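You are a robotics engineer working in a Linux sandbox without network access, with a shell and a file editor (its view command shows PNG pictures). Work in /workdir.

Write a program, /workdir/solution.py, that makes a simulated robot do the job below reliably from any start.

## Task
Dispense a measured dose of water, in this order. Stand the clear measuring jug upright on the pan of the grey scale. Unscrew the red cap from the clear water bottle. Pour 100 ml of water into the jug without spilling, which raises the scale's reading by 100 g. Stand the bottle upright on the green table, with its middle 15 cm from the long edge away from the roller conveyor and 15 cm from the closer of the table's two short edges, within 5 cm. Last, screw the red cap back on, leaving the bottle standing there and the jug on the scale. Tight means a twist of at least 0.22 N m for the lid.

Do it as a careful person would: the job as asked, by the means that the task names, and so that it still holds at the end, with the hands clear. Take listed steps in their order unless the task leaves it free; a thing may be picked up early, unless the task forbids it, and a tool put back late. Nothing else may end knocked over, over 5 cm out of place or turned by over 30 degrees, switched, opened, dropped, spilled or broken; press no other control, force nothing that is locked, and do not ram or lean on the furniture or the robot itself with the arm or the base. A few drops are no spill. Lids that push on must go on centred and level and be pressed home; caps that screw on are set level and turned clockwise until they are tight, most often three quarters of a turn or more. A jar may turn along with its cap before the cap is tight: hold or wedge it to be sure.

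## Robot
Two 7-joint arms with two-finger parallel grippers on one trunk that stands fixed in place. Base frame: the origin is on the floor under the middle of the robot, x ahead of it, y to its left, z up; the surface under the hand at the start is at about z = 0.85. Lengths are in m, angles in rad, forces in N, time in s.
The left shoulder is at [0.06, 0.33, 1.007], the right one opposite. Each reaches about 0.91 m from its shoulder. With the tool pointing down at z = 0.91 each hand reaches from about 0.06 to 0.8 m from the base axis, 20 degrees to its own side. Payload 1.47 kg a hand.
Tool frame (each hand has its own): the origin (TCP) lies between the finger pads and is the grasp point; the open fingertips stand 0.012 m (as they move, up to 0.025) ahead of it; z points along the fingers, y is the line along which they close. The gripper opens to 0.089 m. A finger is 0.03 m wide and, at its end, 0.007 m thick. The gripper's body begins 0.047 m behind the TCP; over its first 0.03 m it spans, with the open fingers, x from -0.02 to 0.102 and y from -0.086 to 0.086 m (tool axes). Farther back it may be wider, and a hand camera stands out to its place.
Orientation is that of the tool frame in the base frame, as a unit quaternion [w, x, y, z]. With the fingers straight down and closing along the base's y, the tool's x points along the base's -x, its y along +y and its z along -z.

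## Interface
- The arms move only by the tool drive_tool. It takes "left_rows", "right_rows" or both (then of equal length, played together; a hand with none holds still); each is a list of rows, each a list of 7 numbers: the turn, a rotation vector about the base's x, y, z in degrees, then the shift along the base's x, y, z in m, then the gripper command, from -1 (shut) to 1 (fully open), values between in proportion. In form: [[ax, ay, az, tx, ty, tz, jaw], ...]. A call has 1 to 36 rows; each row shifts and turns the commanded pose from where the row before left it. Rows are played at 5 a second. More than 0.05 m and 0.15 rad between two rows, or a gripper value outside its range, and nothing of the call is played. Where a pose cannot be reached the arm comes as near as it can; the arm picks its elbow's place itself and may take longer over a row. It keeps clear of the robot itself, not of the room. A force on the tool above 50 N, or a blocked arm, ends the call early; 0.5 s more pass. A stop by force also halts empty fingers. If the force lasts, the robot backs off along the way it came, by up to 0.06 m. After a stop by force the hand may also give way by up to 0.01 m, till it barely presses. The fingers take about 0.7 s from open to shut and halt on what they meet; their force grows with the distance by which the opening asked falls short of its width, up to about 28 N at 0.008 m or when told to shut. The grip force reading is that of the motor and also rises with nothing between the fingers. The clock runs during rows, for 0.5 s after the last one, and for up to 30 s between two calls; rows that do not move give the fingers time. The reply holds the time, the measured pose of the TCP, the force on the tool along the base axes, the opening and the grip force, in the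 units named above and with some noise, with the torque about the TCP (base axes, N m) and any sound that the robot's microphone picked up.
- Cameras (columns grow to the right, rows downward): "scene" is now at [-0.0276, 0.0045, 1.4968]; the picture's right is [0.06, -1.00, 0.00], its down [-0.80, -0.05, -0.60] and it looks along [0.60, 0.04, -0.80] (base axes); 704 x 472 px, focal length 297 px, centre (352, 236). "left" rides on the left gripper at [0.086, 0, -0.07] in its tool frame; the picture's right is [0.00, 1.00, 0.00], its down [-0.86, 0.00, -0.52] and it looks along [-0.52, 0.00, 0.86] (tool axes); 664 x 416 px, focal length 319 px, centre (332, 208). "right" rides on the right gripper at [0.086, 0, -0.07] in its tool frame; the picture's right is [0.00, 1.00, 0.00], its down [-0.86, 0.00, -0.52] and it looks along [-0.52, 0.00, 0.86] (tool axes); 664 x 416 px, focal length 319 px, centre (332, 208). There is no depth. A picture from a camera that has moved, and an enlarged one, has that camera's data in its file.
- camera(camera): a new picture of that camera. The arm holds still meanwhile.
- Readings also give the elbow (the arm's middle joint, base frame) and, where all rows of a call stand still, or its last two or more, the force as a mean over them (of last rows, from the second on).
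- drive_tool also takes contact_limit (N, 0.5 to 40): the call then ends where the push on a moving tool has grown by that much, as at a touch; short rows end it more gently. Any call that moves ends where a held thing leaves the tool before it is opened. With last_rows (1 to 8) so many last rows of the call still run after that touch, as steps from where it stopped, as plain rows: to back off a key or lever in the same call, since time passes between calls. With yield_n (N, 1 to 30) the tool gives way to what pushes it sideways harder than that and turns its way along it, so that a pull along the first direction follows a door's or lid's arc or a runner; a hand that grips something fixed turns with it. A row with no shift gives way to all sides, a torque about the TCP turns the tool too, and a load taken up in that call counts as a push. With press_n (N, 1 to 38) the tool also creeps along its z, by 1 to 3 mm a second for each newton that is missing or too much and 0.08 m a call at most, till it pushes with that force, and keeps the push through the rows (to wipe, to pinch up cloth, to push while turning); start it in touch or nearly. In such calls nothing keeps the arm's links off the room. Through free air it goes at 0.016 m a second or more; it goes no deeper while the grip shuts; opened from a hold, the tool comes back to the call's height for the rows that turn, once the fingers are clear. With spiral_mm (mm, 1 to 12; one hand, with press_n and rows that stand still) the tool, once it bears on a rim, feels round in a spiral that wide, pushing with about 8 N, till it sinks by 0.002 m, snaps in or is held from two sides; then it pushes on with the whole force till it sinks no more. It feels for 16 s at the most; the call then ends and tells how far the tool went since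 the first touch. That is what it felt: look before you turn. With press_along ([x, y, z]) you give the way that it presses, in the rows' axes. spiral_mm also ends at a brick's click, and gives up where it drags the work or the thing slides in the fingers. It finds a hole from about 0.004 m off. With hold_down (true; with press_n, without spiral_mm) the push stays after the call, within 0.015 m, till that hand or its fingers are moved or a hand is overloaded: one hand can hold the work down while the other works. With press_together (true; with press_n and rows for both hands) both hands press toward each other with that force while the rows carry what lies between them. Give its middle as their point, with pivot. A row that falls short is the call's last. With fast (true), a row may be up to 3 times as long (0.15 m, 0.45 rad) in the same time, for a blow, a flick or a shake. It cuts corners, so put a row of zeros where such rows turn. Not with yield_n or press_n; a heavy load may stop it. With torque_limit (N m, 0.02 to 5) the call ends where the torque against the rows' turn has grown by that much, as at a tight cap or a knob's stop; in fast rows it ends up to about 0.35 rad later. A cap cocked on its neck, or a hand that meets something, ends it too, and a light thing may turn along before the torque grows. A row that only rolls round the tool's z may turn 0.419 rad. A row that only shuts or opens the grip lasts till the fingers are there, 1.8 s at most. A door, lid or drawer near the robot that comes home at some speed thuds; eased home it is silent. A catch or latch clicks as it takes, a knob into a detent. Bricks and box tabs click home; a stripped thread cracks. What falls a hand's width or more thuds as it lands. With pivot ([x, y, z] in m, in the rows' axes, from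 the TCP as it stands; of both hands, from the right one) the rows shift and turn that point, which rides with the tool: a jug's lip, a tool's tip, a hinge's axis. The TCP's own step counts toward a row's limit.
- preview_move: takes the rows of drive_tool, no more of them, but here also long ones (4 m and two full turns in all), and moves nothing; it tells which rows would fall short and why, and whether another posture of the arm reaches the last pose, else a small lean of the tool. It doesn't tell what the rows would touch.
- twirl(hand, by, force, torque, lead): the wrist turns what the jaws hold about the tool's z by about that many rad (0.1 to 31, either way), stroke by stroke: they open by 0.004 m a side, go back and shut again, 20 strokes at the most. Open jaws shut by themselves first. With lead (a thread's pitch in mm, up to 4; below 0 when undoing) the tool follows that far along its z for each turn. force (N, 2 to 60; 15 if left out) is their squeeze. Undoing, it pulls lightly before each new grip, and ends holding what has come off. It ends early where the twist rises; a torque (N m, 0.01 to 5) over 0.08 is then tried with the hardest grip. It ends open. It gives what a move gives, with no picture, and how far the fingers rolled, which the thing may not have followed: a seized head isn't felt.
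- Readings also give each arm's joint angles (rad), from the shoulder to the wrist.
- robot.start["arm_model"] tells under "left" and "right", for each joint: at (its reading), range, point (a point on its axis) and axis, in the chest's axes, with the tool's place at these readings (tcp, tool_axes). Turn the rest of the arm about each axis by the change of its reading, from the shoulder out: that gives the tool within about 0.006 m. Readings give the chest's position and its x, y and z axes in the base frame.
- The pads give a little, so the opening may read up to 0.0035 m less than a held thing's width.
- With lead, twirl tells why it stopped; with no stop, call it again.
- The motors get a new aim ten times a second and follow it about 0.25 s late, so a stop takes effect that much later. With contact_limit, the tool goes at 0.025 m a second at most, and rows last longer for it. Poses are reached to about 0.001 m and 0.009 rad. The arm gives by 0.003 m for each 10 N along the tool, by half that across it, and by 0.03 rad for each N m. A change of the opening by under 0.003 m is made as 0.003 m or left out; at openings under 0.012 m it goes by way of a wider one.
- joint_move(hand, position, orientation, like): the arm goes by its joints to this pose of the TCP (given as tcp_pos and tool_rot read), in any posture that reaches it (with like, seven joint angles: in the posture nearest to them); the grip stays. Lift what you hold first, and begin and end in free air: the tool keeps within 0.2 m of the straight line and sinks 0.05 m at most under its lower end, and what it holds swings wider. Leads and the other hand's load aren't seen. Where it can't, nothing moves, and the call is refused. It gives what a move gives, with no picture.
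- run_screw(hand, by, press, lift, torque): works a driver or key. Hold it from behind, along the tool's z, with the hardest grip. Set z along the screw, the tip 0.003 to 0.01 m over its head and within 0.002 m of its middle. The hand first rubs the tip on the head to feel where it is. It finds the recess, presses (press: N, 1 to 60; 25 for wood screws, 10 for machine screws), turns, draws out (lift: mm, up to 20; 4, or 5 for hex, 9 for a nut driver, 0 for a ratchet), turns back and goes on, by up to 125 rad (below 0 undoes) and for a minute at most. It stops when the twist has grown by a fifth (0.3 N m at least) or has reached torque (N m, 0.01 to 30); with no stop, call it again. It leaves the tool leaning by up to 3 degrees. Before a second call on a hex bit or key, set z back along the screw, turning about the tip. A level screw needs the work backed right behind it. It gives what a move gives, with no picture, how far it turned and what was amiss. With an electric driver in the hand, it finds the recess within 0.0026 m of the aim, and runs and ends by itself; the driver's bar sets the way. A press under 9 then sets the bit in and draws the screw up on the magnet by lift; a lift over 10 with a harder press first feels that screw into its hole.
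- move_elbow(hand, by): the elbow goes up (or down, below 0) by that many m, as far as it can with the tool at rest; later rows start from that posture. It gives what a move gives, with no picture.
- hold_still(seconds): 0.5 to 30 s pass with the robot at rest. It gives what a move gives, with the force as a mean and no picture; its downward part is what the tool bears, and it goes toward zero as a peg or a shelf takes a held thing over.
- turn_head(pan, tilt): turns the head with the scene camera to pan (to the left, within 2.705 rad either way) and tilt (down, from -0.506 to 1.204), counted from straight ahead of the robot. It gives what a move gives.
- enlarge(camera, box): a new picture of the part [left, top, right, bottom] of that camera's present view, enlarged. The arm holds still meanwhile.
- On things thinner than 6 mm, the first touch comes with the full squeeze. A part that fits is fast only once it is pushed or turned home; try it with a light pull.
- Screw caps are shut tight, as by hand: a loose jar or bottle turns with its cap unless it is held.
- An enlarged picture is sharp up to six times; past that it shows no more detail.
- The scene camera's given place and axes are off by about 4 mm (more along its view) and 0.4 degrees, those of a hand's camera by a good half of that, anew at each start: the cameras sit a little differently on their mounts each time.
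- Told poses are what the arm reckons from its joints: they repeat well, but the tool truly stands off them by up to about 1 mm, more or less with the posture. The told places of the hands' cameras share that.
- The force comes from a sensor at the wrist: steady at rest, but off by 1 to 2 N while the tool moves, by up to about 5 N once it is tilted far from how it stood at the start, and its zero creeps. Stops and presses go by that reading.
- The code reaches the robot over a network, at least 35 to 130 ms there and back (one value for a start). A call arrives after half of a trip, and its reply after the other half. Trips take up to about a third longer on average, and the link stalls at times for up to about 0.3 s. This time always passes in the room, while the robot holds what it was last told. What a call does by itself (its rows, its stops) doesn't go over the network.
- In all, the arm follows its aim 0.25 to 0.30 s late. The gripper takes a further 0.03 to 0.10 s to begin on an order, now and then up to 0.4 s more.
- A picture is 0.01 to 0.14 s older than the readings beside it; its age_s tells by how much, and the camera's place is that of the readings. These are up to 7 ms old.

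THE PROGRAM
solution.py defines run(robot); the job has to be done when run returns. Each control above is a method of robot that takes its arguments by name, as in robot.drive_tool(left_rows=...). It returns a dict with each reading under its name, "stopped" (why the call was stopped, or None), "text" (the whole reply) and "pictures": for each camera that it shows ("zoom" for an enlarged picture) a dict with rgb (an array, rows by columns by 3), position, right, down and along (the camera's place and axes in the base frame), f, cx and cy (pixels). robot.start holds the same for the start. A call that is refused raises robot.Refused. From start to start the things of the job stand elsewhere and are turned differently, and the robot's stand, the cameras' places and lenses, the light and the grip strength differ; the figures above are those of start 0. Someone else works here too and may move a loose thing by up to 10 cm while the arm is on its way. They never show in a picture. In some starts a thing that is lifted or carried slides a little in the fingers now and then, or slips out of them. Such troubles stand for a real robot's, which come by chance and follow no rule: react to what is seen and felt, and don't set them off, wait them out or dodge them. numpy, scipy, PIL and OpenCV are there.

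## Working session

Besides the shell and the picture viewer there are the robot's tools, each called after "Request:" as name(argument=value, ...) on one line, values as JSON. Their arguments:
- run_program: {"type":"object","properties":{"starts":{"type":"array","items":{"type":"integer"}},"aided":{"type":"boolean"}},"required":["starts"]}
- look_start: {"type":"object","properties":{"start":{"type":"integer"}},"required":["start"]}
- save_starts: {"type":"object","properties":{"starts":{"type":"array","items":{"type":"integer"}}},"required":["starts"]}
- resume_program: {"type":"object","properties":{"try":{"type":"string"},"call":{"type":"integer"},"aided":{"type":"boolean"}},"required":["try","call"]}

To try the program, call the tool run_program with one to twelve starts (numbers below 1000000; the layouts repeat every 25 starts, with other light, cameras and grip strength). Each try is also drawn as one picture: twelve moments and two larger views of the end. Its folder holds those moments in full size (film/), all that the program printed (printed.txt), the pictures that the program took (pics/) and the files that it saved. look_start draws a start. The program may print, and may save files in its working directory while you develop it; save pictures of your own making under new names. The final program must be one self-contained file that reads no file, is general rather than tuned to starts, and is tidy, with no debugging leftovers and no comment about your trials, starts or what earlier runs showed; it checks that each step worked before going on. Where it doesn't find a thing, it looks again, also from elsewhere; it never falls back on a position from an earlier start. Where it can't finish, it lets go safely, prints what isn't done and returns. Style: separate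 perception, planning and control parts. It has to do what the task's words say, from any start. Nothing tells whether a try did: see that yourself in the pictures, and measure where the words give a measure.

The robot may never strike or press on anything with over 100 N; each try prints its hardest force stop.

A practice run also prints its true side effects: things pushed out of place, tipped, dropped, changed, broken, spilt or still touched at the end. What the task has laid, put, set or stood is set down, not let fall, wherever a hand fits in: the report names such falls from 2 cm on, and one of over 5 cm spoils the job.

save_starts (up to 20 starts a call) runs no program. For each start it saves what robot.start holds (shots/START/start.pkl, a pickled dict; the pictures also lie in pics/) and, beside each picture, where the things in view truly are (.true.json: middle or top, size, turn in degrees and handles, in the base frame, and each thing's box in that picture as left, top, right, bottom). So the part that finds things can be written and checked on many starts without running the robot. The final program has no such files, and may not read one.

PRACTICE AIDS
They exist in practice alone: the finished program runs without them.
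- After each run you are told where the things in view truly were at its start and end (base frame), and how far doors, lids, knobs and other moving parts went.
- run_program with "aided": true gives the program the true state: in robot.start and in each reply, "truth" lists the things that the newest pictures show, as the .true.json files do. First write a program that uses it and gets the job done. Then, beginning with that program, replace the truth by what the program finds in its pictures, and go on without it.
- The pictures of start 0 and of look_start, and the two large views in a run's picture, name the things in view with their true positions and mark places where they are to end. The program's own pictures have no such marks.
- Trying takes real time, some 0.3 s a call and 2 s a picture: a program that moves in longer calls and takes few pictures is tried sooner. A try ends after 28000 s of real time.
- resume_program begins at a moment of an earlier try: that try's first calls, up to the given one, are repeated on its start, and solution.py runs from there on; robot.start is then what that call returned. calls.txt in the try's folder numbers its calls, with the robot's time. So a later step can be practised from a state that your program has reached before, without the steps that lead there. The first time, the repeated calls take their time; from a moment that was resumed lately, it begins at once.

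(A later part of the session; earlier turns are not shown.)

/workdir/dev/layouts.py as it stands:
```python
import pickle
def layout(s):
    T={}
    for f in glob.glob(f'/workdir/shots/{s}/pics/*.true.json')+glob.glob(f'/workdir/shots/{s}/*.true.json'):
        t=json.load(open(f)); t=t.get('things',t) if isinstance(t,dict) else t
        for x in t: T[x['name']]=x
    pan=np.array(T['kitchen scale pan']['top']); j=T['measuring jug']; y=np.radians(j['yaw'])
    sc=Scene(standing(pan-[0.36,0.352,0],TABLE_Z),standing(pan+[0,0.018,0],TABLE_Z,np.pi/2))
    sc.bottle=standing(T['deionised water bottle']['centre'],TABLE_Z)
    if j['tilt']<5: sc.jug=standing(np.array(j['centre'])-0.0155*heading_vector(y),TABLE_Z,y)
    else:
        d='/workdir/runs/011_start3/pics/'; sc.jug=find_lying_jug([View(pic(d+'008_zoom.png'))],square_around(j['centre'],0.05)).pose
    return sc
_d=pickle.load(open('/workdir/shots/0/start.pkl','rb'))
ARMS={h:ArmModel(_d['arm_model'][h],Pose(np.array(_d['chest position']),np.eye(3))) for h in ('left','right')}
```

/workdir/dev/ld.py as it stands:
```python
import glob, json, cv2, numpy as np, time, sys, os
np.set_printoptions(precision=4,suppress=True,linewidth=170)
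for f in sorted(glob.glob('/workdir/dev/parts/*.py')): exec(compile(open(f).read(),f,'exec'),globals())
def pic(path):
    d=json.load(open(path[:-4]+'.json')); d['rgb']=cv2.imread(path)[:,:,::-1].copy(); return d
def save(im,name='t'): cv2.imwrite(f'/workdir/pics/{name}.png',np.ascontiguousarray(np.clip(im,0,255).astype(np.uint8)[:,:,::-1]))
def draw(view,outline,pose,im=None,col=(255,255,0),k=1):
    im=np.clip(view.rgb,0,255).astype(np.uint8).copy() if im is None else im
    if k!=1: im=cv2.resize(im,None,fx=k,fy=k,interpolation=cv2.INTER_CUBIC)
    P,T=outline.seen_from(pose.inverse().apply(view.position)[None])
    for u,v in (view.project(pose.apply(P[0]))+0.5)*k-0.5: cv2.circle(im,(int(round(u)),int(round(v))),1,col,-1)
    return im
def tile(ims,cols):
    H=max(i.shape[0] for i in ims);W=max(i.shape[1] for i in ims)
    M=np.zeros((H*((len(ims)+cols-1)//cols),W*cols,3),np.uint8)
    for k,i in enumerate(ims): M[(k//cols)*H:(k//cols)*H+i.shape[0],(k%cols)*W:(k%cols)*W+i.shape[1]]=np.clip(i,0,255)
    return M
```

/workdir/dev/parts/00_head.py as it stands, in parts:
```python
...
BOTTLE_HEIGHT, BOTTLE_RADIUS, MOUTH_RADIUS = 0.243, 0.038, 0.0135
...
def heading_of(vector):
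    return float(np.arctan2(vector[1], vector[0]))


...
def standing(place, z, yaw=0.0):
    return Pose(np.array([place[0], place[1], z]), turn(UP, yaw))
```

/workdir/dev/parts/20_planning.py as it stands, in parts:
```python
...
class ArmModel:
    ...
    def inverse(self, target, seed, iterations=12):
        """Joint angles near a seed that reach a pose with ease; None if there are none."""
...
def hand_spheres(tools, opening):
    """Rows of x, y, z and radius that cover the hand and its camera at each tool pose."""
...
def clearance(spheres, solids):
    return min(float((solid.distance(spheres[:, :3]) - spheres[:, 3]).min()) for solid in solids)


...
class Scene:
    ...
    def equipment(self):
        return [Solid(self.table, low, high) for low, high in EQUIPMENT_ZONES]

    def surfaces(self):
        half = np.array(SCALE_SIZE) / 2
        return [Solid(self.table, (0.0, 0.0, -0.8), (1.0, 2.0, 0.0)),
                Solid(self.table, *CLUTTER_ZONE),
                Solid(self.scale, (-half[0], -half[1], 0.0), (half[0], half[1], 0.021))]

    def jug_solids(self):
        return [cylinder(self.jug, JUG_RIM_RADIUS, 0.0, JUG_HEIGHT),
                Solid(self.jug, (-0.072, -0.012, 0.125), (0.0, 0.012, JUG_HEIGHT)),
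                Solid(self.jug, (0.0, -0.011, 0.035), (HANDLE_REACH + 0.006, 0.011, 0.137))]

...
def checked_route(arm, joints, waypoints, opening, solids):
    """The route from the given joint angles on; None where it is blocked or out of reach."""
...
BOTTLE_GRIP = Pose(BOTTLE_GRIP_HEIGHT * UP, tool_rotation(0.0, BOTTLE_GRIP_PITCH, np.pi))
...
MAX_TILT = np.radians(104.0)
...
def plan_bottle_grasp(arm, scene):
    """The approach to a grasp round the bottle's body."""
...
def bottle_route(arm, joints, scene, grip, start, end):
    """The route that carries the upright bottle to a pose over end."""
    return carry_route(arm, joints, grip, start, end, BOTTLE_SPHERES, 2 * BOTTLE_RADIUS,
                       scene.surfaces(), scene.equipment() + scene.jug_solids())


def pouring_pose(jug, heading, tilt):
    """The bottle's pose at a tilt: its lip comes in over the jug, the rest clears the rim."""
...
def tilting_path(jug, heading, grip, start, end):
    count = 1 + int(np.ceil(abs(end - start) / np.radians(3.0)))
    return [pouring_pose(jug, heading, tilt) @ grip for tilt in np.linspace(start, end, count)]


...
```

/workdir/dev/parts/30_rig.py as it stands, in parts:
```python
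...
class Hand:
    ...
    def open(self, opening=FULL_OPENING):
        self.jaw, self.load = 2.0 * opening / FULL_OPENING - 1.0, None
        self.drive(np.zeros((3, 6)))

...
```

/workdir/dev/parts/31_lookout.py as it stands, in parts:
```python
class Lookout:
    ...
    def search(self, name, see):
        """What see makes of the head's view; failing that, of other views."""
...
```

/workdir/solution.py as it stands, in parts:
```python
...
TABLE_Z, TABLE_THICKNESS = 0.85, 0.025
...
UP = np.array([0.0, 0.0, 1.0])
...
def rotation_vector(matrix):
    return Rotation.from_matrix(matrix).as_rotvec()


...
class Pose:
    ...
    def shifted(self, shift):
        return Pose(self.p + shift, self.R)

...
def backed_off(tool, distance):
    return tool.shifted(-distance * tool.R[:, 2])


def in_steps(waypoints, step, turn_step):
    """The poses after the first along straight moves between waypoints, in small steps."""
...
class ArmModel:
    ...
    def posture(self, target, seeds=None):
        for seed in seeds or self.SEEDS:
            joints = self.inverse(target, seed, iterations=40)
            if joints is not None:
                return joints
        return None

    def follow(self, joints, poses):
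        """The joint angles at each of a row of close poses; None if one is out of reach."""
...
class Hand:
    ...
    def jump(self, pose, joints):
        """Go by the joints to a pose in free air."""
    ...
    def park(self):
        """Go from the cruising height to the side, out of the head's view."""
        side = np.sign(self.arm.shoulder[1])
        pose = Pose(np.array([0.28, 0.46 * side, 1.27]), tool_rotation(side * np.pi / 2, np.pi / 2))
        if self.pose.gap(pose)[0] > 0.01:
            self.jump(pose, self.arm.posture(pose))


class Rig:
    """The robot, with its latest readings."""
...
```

View /workdir/pics/t.png

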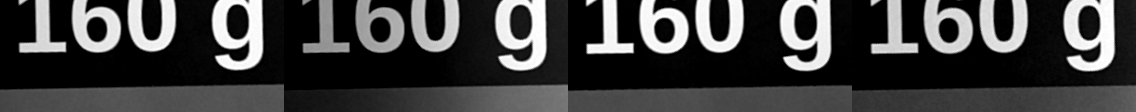

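```bash
cd /workdir; grep -E "left_rows|hand=left|find_table|find_scale|find_capped" runs/016_start15/log.txt | tail -16 | cut -c1-150; cat > /tmp/a.py <<'E'
exec(open('/workdir/dev/ld.py').read()); exec(open('/workdir/dev/layouts.py').read())
sc=layout(15); arm=ARMS['left']
sc.jug=standing([0.6025,-0.0466],0.868,np.radians(5))
b=plan_bottle_grasp(arm,sc); print(b.first_joints,b.last_joints,b.cost)
bot=b.waypoints[-1]@BOTTLE_GRIP.inverse(); print(np.degrees(bot.yaw))
solids = sc.surfaces() + sc.equipment() + sc.jug_solids()
reach = heading_of(sc.jug.p - arm.shoulder)
for degrees in (14, 22, 6, 30, 38, -2):
    heading = reach + np.radians(degrees)
    route = bottle_route(arm, b.last_joints, sc, BOTTLE_GRIP, bot, pouring_pose(sc.jug, heading, 0))
    tilting = tilting_path(sc.jug, heading, BOTTLE_GRIP, 0.0, MAX_TILT)
    r=route and checked_route(arm, route.last_joints, tilting, 2 * BOTTLE_RADIUS, solids)
    print(degrees,route and route.last_joints, r and r.last_joints, clearance(hand_spheres(tilting,.076),solids))
E
python /tmp/a.py
```

```text
35 t=53.5 joint_move hand=left | [0.2512, -0.0047, 1.2756] q[0.7, -0.5, 0.8, 2.1, 1.9, -1.0, 1.7] F[0.0, 0.8, -0.3] T[0.0, -0.06, -0.12] w0.042
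37 t=56.1 drive_tool left_rows=3 | [0.252, -0.0046, 1.2753] q[0.7, -0.5, 0.8, 2.1, 1.9, -1.0, 1.7] F[-0.1, 1.0, -0.5] T[-0.01, -0.1, -0.13] w0.0884
    find_capped_bottle -> None
39 t=59.2 drive_tool left_rows=10 | [0.2509, -0.0036, 0.9752] q[0.0, -1.4, 1.8, 2.6, 2.5, -0.3, 2.4] F[0.0, 0.8, -0.7] T[-0.01, -0.11, -0.11] w0.0884
    find_capped_bottle -> [ 0.3434 -0.0429  0.85  ]
    find_capped_bottle -> [ 0.3448 -0.0454  0.85  ]
    find_capped_bottle -> [ 0.3444 -0.0449  0.85  ]
52 t=76.2 drive_tool left_rows=8 contact_limit=4.0 | [0.289, -0.0225, 0.9708] q[-0.1, -1.5, 1.8, 2.6, 2.5, -0.1, 2.4] F[-0.3, 0.7, -0.3] T[-0.01, -0.0
    find_capped_bottle -> [ 0.3444 -0.0449  0.85  ]
54 t=78.1 drive_tool left_rows=6 contact_limit=4.0 | [0.3169, -0.0337, 0.9683] q[-0.2, -1.6, 1.8, 2.5, 2.5, -0.0, 2.4] F[0.0, 0.5, -0.1] T[0.01, -0.04
    find_capped_bottle -> [ 0.3443 -0.0448  0.85  ]
56 t=80.3 drive_tool left_rows=5 contact_limit=4.0 | [0.3441, -0.0449, 0.9649] q[-0.3, -1.8, 1.8, 2.5, 2.4, 0.1, 2.7] F[-0.2, 0.6, -0.7] T[-0.03, -0.1
    find_capped_bottle -> [ 0.3445 -0.0449  0.85  ]
59 t=84.0 drive_tool left_rows=4 | [0.3437, -0.0452, 0.9652] q[-0.3, -1.8, 1.8, 2.5, 2.4, 0.1, 2.7] F[-0.6, 0.1, -0.4] T[0.04, -0.1, -0.07] w0.0752
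    find_capped_bottle -> [ 0.3451 -0.0439  0.85  ]
    find_capped_bottle -> [ 0.3455 -0.0448  0.85  ]
[ 1.4829 -0.8145  0.0572  2.4465 -1.4424  1.1162 -1.553 ] [ 1.2811 -0.1385 -0.0119  2.7105 -2.1389  1.1226 -0.4752] 1.5080242387481329
-22.86213935266781
14 [ 1.1104  0.4753 -0.1421  1.7607 -2.1642  0.7591 -0.6689] [ 0.8426  0.3059  0.0626  1.8843 -2.4872  0.7697  1.2775] 0.02718688340117833
22 [ 1.1049  0.5801 -0.1252  1.6152 -1.9685  0.8426 -0.8116] [ 0.9051  0.3871  0.0254  1.7849 -2.2835  0.8484  1.1315] 0.03021170442430161
6 [ 1.1141  0.3804 -0.1622  1.8846 -2.3896  0.6914 -0.5064] [ 0.8021  0.2333  0.0713  1.9673 -2.7216  0.7044  1.4616] 0.02056489269938469
30 [ 1.0937  0.6999 -0.1075  1.4375 -1.8003  0.941  -0.944 ] [ 0.97    0.4787 -0.0245  1.6645 -2.1016  0.9302  1.0106] 0.030211704424301707
38 [ 1.0775  0.8394 -0.0914  1.2205 -1.6604  1.0513 -1.0695] [ 1.0261  0.5831 -0.079   1.5199 -1.9334  1.0116  0.9022] 0.030211704424301652
-2 [ 1.1119  0.2917 -0.1796  1.9964 -2.6474  0.648  -0.3204] None 0.01682566004395683
```

```bash
cd /workdir; cat > dev/x2.py <<'E'

def run(robot):
    np.set_printoptions(precision=2, suppress=True, linewidth=200)
    rig = Rig(robot); L, R = rig.hands["left"], rig.hands["right"]
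    L.park(); R.park()
    out = open("log.txt", "w")
    ready = standing((0.45, 0.0), 1.15, np.radians(-10)) @ BOTTLE_GRIP
    q = L.arm.posture(ready, L.arm.SIDEWAYS_SEEDS); L.jump(ready, q); print(q, L.joints, file=out)
    first = True
    for x, y in [(0.344, -0.045), (0.30, -0.045), (0.30, 0.05), (0.30, -0.15), (0.3, -0.28), (0.36, 0.08), (0.39, -0.08), (0.4, -0.35), (0.6, -0.33)]:
        for deg in (14, 30, 45, 60, 80):
            for stand in (0.1, 0.06):
                h = heading_of(np.array([x, y, 0]) - L.arm.shoulder) + np.radians(deg)
                g = standing((x, y), TABLE_Z, h) @ BOTTLE_GRIP
                way = [L.pose, backed_off(g, stand).shifted(0.29 * UP), backed_off(g, stand), g]
                rows = [[*map(float, np.r_[np.degrees(rotation_vector(b.R @ a.R.T)), b.p - a.p]), 1.0] for a, b in zip(way, way[1:])]
                r = robot.preview_move(left_rows=rows)
                if first: print(r.keys(), file=out); first = False
                qs = L.arm.follow(L.joints, in_steps(way, 0.03, 0.2))
                print(x, y, deg, stand, "mine", None if qs is None else "ok", backed_off(g, stand + 0.2).p, "|", r["text"].replace("\n", " ")[:330], file=out)
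E
cat dev/parts/*.py dev/x2.py > solution.py
```

```text
(no output)
```

Request:
run_program(starts=[15], aided=true)

```text
start 15: the program ran to its end; ended at 23 s after 96 calls; force stops 0; side effects: none; picture: runs/017_start15/film.png
truly, at the start (base frame, m): measuring jug middle [0.492, 0.174, 0.922], turned 13.0 degrees; kitchen scale pan top [0.6, -0.048, 0.868], turned 180.0 degrees; deionised water bottle middle [0.344, -0.045, 0.971], turned 95.0 degrees; deburring table top [0.4, 0.08, 0.85], turned 180.0 degrees; lid middle [0.344, -0.045, 1.085], turned 95.0 degrees; silver tube sample middle [0.441, 0.348, 0.87], turned -83.0 degrees; kitchen scale tare button middle [0.545, 0.056, 0.869], slid to -0.0 (shut 0.0, open 0.002)
truly, at the end (base frame, m): measuring jug middle [0.492, 0.174, 0.922], turned 13.0 degrees; kitchen scale pan top [0.6, -0.048, 0.868], turned 180.0 degrees; deionised water bottle middle [0.344, -0.045, 0.971], turned 95.0 degrees; deburring table top [0.4, 0.08, 0.85], turned 180.0 degrees; lid middle [0.344, -0.045, 1.085], turned 95.0 degrees; kitchen scale tare button middle [0.545, 0.056, 0.869], slid to -0.0 (shut 0.0, open 0.002); kitchen scale middle [0.6, -0.03, 0.859], turned 180.0 degrees
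truly, parts that move: kitchen scale tare button slides from 0 (shut) to 2 (open) mm: -0 at the start, -0 to -0 on the way, -0 at the end
```

```bash
cd /workdir; head -8 runs/017_start15/log.txt
```

```text
[ 1.1  -0.46 -0.13  2.22 -1.66  0.81 -1.41] [ 1.04 -0.46 -0.09  2.22 -1.65  0.79 -1.4 ]
dict_keys(['stopped', 'text', 'every row is in reach', 'truth', 'pictures'])
0.344 -0.045 14 0.1 mine None [0.11 0.14 1.  ] | every row is in reach
0.344 -0.045 14 0.06 mine ok [0.14 0.12 0.99] | every row is in reach
0.344 -0.045 30 0.1 mine ok [0.07 0.07 1.  ] | every row is in reach
0.344 -0.045 30 0.06 mine ok [0.11 0.06 0.99] | every row is in reach
0.344 -0.045 45 0.1 mine ok [ 0.05 -0.    1.  ] | every row is in reach
0.344 -0.045 45 0.06 mine ok [ 0.09 -0.01  0.99] | every row is in reach
```

```bash
cd /workdir; tail -n +3 runs/017_start15/log.txt | grep -v "mine ok.*every row" | cut -c1-260 | awk '{print}' | head -40; grep -c "mine ok.*every row" runs/017_start15/log.txt
```

```text
0.344 -0.045 14 0.1 mine None [0.11 0.14 1.  ] | every row is in reach
0.344 -0.045 80 0.1 mine ok [ 0.08 -0.18  1.  ] | left hand would fall short: row 2, 3 (row 2: the arm would meet the other arm; short by 0.18 m and 0.0 rad; another posture of the arm reaches the last pose)
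0.344 -0.045 80 0.06 mine ok [ 0.11 -0.16  0.99] | left hand would fall short: row 2, 3 (row 2: the arm would meet the other arm; short by 0.145 m and 0.0 rad; another posture of the arm reaches the last pose)
0.3 -0.045 14 0.1 mine None [0.08 0.16 1.  ] | every row is in reach
0.3 -0.045 14 0.06 mine None [0.11 0.13 0.99] | every row is in reach
0.3 -0.045 60 0.1 mine ok [ 0.   -0.06  1.  ] | left hand would fall short: row 1, 2 (row 1: the arm would meet the robot's body; short by 0.012 m and 0.017 rad; another posture of the arm reaches the last pose)
0.3 -0.045 80 0.1 mine ok [ 0.02 -0.16  1.  ] | left hand would fall short: row 2, 3 (row 2: the arm would meet the other arm; short by 0.137 m and 0.0 rad; another posture of the arm reaches the last pose)
0.3 -0.045 80 0.06 mine ok [ 0.06 -0.14  0.99] | left hand would fall short: row 2, 3 (row 2: the arm would meet the other arm; short by 0.116 m and 0.0 rad; another posture of the arm reaches the last pose)
0.3 0.05 14 0.1 mine None [0.06 0.22 1.  ] | left hand would fall short: row 2, 3 (row 2: joint 4 at its end (1 is at the shoulder); short by 0.162 m and 0.0 rad; another posture of the arm reaches the last pose)
0.3 0.05 14 0.06 mine None [0.09 0.2  0.99] | left hand would fall short: row 2, 3 (row 2: joint 4 at its end (1 is at the shoulder); short by 0.141 m and 0.0 rad; another posture of the arm reaches the last pose)
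0.3 0.05 30 0.1 mine None [0.02 0.15 1.  ] | every row is in reach
0.3 0.05 30 0.06 mine None [0.06 0.14 0.99] | every row is in reach
0.3 0.05 60 0.1 mine ok [ 0.01 -0.    1.  ] | left hand would fall short: row 1, 2 (row 1: the arm would meet the robot's body; short by 0.006 m and 0.017 rad; another posture of the arm reaches the last pose)
0.3 -0.15 80 0.1 mine ok [ 0.01 -0.23  1.  ] | left hand would fall short: row 1, 2, 3 (row 1: the arm would meet the other arm; short by 0.028 m and 0.035 rad; no clear posture reaches the last pose from here; it does with the tool turned by [-0.035, 0.0, -0.
0.3 -0.15 80 0.06 mine ok [ 0.05 -0.22  0.99] | left hand would fall short: row 1, 2, 3 (row 1: the arm would meet the other arm; short by 0.007 m and 0.017 rad; no clear posture reaches the last pose from here; it does with the tool turned by [-0.035, 0.0, -0
0.3 -0.28 45 0.1 mine ok [ 0.03 -0.16  1.  ] | left hand would fall short: row 2, 3 (row 2: the arm would meet the other arm; short by 0.148 m and 0.0 rad; no clear posture reaches the last pose from here; it does with the tool turned by [-0.017, 0.017, -0.262
0.3 -0.28 45 0.06 mine ok [ 0.06 -0.18  0.99] | left hand would fall short: row 2, 3 (row 2: the arm would meet the other arm; short by 0.122 m and 0.0 rad; no clear posture reaches the last pose from here; it does with the tool turned by [-0.017, 0.017, -0.26
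0.3 -0.28 60 0.1 mine ok [ 0.   -0.24  1.  ] | left hand would fall short: row 1, 2, 3 (row 1: the arm would meet the other arm; short by 0.01 m and 0.0 rad; no clear posture reaches the last pose from here; it does with the tool turned by [-0.052, 0.017, -0.5
0.3 -0.28 60 0.06 mine ok [ 0.04 -0.24  0.99] | left hand would fall short: row 1, 2, 3 (row 1: the arm would meet the other arm; short by 0.006 m and 0.0 rad; no clear posture reaches the last pose from here; it does with the tool turned by [-0.052, 0.017, -0
0.3 -0.28 80 0.1 mine None [ 0.01 -0.34  1.  ] | left hand would fall short: row 1, 2, 3 (row 1: the arm would meet the other arm; short by 0.106 m and 0.087 rad; no clear posture reaches the last pose from here)
0.3 -0.28 80 0.06 mine None [ 0.05 -0.33  0.99] | left hand would fall short: row 1, 2, 3 (row 1: the arm would meet the other arm; short by 0.067 m and 0.07 rad; no clear posture reaches the last pose from here)
0.36 0.08 14 0.1 mine None [0.09 0.21 1.  ] | left hand would fall short: row 2, 3 (row 2: joint 4 at its end (1 is at the shoulder); short by 0.146 m and 0.0 rad; another posture of the arm reaches the last pose)
0.36 0.08 14 0.06 mine None [0.13 0.19 0.99] | left hand would fall short: row 2 (row 2: the arm would meet the robot's body; short by 0.053 m and 0.0 rad; another posture of the arm reaches the last pose)
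0.36 0.08 30 0.1 mine None [0.07 0.13 1.  ] | every row is in reach
0.36 0.08 30 0.06 mine None [0.11 0.12 0.99] | every row is in reach
0.39 -0.08 80 0.1 mine ok [ 0.13 -0.22  1.  ] | left hand would fall short: row 2, 3 (row 2: the arm would meet the other arm; short by 0.178 m and 0.0 rad; another posture of the arm reaches the last pose)
0.39 -0.08 80 0.06 mine ok [ 0.16 -0.2   0.99] | left hand would fall short: row 2, 3 (row 2: the arm would meet the other arm; short by 0.095 m and 0.0 rad; another posture of the arm reaches the last pose)
0.4 -0.35 45 0.1 mine ok [ 0.12 -0.26  1.  ] | left hand would fall short: row 2, 3 (row 2: the arm would meet the other arm; short by 0.184 m and 0.0 rad; another posture of the arm reaches the last pose)
0.4 -0.35 45 0.06 mine ok [ 0.15 -0.27  0.99] | left hand would fall short: row 2, 3 (row 2: the arm would meet the other arm; short by 0.157 m and 0.0 rad; another posture of the arm reaches the last pose)
0.4 -0.35 60 0.1 mine None [ 0.1  -0.33  1.  ] | left hand would fall short: row 2, 3 (row 2: the arm would meet the other arm; short by 0.208 m and 0.0 rad; no clear posture reaches the last pose from here; it does with the tool turned by [-0.035, 0.0, -0.262
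0.4 -0.35 60 0.06 mine None [ 0.14 -0.33  0.99] | left hand would fall short: row 2, 3 (row 2: the arm would meet the other arm; short by 0.169 m and 0.0 rad; no clear posture reaches the last pose from here; it does with the tool turned by [-0.035, 0.0, -0.26
0.4 -0.35 80 0.1 mine None [ 0.11 -0.43  1.  ] | left hand would fall short: row 1, 2, 3 (row 1: the arm is stretched; short by 0.096 m and 0.105 rad; no clear posture reaches the last pose from here; it does with the tool turned by [-0.052, -0.017, -0.524] ra
0.4 -0.35 80 0.06 mine None [ 0.15 -0.42  0.99] | left hand would fall short: row 1, 2, 3 (row 1: the arm is stretched; short by 0.083 m and 0.087 rad; no clear posture reaches the last pose from here; it does with the tool turned by [-0.052, -0.017, -0.524] r
0.6 -0.33 45 0.1 mine None [ 0.3 -0.3  1. ] | every row is in reach
0.6 -0.33 45 0.06 mine None [ 0.34 -0.3   0.99] | left hand would fall short: row 1 (row 1: the arm is stretched; short by 0.012 m and 0.0 rad; another posture of the arm reaches the last pose)
0.6 -0.33 60 0.1 mine None [ 0.31 -0.38  1.  ] | left hand would fall short: row 1, 2, 3 (row 1: the arm is stretched; short by 0.063 m and 0.07 rad; no clear posture reaches the last pose from here)
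0.6 -0.33 60 0.06 mine None [ 0.34 -0.37  0.99] | left hand would fall short: row 1, 2, 3 (row 1: the arm is stretched; short by 0.068 m and 0.052 rad; no clear posture reaches the last pose from here)
0.6 -0.33 80 0.1 mine None [ 0.34 -0.48  1.  ] | left hand would fall short: row 1, 2, 3 (row 1: the arm is stretched; short by 0.138 m and 0.244 rad; no clear posture reaches the last pose from here)
0.6 -0.33 80 0.06 mine None [ 0.37 -0.46  0.99] | left hand would fall short: row 1, 2, 3 (row 1: the arm is stretched; short by 0.131 m and 0.244 rad; no clear posture reaches the last pose from here)
51
```

```bash
cd /workdir; grep -n -E "truth cap \[0\.[2-7]|find_held|twirl|== (unscrew|close)|contact_limit=3.0" runs/016_start13/log.txt | awk -F'INHAND' '{k=substr($2,1,60); if (NF<2 || !(seen[substr(k,2,6) substr(k,17,6)]++)) print}' | cut -c1-230 | sed -n 1,40p
```

```text
6:      truth cap [0.395, -0.02, 1.085] -77.0 0 
39:22 t=29.9 drive_tool left_rows=11 contact_limit=3.0 | [0.4767, 0.2585, 0.9714] q[0.3, -0.3, -0.2, 2.4, 0.0, 0.9, -0.1] F[0.2, -0.1, 0.2] T[0.01, 0.05, -0.02] w0.0416
49:27 t=41.0 drive_tool left_rows=11 contact_limit=3.0 | [0.6596, 0.1007, 0.9897] q[0.4, 0.4, -0.1, 1.4, 0.1, 1.1, 0.1] F[0.2, -0.1, 0.5] T[0.1, 0.05, -0.01] w0.006 {'stopped': "stopped in row 9 (left hand): the force on the tool 
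51:      truth cap [0.395, -0.02, 1.085] -77.0 0 
55:      truth cap [0.395, -0.02, 1.085] -77.0 0 
59:      truth cap [0.395, -0.02, 1.085] -77.0 0 
108:      truth cap [0.395, -0.022, 1.086] -78.0 0 
120:== unscrew
127:73 t=133.8 twirl hand=right by=-12.0 force=40.0 lead=-3.0 | [0.3961, -0.0216, 1.1123] q[0.5, -0.1, 0.2, 1.7, 0.0, 1.5, -2.6] F[0.2, 0.2, 0.1] T[-0.04, 0.03, -0.01] w0.034 {'stopped': 'it has come off its thread and is still he
129:      truth cap [0.395, -0.022, 1.094] -67.0 0 
132:      truth cap [0.395, -0.022, 1.144] -67.0 0  INHAND [ 0.0008 -0.      0.0188]
135:    find_held_cap -> [-0.0046  0.0365 -0.0601]
139:      truth cap [0.396, -0.021, 1.195] -67.0 0  INHAND [0.0001 0.0006 0.0182]
141:      truth cap [0.395, -0.021, 1.202] 146.0 1  INHAND [-0.     -0.001   0.0114]
146:      truth cap [0.506, 0.049, 1.252] 140.0 34  INHAND [-0.0003 -0.0005  0.0111]
170:      truth cap [0.506, 0.049, 1.252] 140.0 34  INHAND [-0.0002 -0.0002  0.0112]
184:      truth cap [0.506, 0.049, 1.252] 140.0 34  INHAND [-0.0003 -0.0003  0.0111]
1101:316 t=232.2 drive_tool left_rows=16 contact_limit=3.0 | [0.4387, -0.1538, 0.9651] q[1.1, 0.3, 0.0, 2.2, -2.2, 1.0, -0.5] F[1.5, -2.3, -2.0] T[0.07, 0.14, 0.18] w0.0752 {'stopped': "stopped in row 14 (left hand): the force on 
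1108:== close_bottle
1111:      truth cap [0.438, -0.158, 1.195] 12.0 1  INHAND [-0.0006  0.0001  0.0092]
1114:      truth cap [0.438, -0.158, 1.155] 12.0 1  INHAND [0.     0.0001 0.0092]
1123:      truth cap [0.438, -0.158, 1.155] -168.0 1  INHAND [-0.0004 -0.0008  0.009 ]
1137:    find_held_cap -> [-0.0037  0.0218 -0.0781]
1139:336 t=261.6 drive_tool right_rows=16 contact_limit=3.0 | [0.4398, -0.1558, 1.1036] q[0.5, -0.2, -0.1, 1.9, -0.0, 1.5, 0.4] F[0.1, 0.2, 0.0] T[-0.03, 0.02, -0.01] w0.0336
1141:337 t=300.1 twirl hand=right by=12.0 force=30.0 lead=3.0 torque=0.36 | [0.4379, -0.1545, 1.0996] q[0.4, -0.2, 0.1, 1.9, 0.0, 1.5, 0.2] F[0.1, 0.0, 0.3] T[0.0, 0.02, -0.01] w0.0504 {'stopped': 'the twist at the wrist rose to t
1143:      truth cap [0.437, -0.154, 1.086] 61.0 1 
1155:      truth cap [0.435, -0.157, 1.086] 61.0 0 
```

```bash
cd /workdir; cat > dev/inhand.py <<'E'
import sys,re,numpy as np
d,k=sys.argv[1],sys.argv[2]; thr=float(sys.argv[3]) if len(sys.argv)>3 else 0.0015
last=None
for l in open(d+'/log.txt'):
    if l.startswith('=='): step=l.split()[1]
    elif l[0].isdigit(): call=' '.join(l.split()[:4])
    m=re.search(r'truth (\w+) \[([^\]]*)\] (\S+) (\S+)\s+INHAND \[([^\]]*)\]',l)
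    if m and m[1]==k and float(m[2].split(',')[0])<0.85:
        v=np.array(m[5].split(),float)
        if last is None or np.abs(v-last).max()>thr: print(call,step,m[2],m[3],m[4],(v*1000).round(1)); last=v
E
for s in 13 18; do for k in jug bottle cap; do echo "# $s $k"; python dev/inhand.py runs/016_start$s $k 0.002; done; done; grep -h find_held runs/016*/log.txt | paste - - 
```

```text
# 13 jug
26 t=38.6 drive_tool left_rows=28 move_jug 0.633, 0.046, 0.968 180.0 1 [-21.   56.2  49.5]
# 13 bottle
73 t=133.8 twirl hand=right unscrew 0.395, -0.022, 0.971 -78.0 0 [-6.3 -2.8 -0.7]
89 t=164.5 drive_tool left_rows=25 pour_a_run 0.617, -0.094, 1.04 -38.0 75 [-3.7 -1.8 -0.8]
314 t=224.7 drive_tool left_rows=28 steady_grams 0.609, -0.134, 1.018 -73.0 1 [-6.6 -2.9 -0.8]
# 13 cap
75 t=137.6 drive_tool right_rows=9 unscrew 0.395, -0.022, 1.144 -67.0 0 [ 0.8 -0.  18.8]
78 t=143.3 drive_tool right_rows=20 see_held_cap 0.395, -0.021, 1.202 146.0 1 [-0.  -1.  11.4]
320 t=239.9 joint_move hand=right hover 0.438, -0.158, 1.195 12.0 1 [-0.6  0.1  9.2]
330 t=254.0 drive_tool right_rows=12 sight_neck 0.438, -0.155, 1.129 102.0 2 [-0.4 -0.3  5.1]
# 18 jug
42 t=53.2 drive_tool left_rows=28 move_jug 0.631, -0.005, 0.967 -166.0 1 [-18.3  59.7  49.7]
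# 18 bottle
89 t=149.3 twirl hand=right unscrew 0.432, -0.129, 0.971 -162.0 0 [-4.7  0.2 -1.1]
# 18 cap
91 t=153.2 drive_tool right_rows=9 unscrew 0.432, -0.13, 1.144 -155.0 0 [-0.9  0.4 19.3]
271 t=251.8 joint_move hand=right hover 0.436, -0.199, 1.189 -64.0 0 [-1.  -0.4 15.1]
    find_held_cap -> [-0.0027  0.0347 -0.0624]	    find_held_cap -> [-0.0028  0.0343 -0.0617]
    find_held_cap -> [-0.0009  0.0295 -0.0401]	    find_held_cap -> [-0.0004  0.03   -0.0574]
    find_held_cap -> [-0.0025  0.0359 -0.0536]	    find_held_cap -> [-0.0028  0.0362 -0.0809]
    find_held_cap -> [-0.0046  0.0365 -0.0601]	    find_held_cap -> [-0.0037  0.0218 -0.0781]
    find_held_cap -> [ 0.0001  0.034  -0.059 ]	    find_held_cap -> [-0.0003  0.0341 -0.0936]
    find_held_cap -> [-0.0023  0.0318 -0.044 ]	    find_held_cap -> [-0.0075  0.0345 -0.0703]
    find_held_cap -> [-0.0061  0.0337 -0.0685]	    find_held_cap -> [-0.0032  0.0279 -0.0629]
    find_held_cap -> [-0.0028  0.0307 -0.0412]	    find_held_cap -> None
    find_held_cap -> [-0.0039  0.0341 -0.0491]	    find_held_cap -> None
    find_held_cap -> [-0.0046  0.0323 -0.0506]	    find_held_cap -> [-0.0046  0.0317 -0.1038]
    find_held_cap -> [ 0.0002  0.0275 -0.0587]	    find_held_cap -> None
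```

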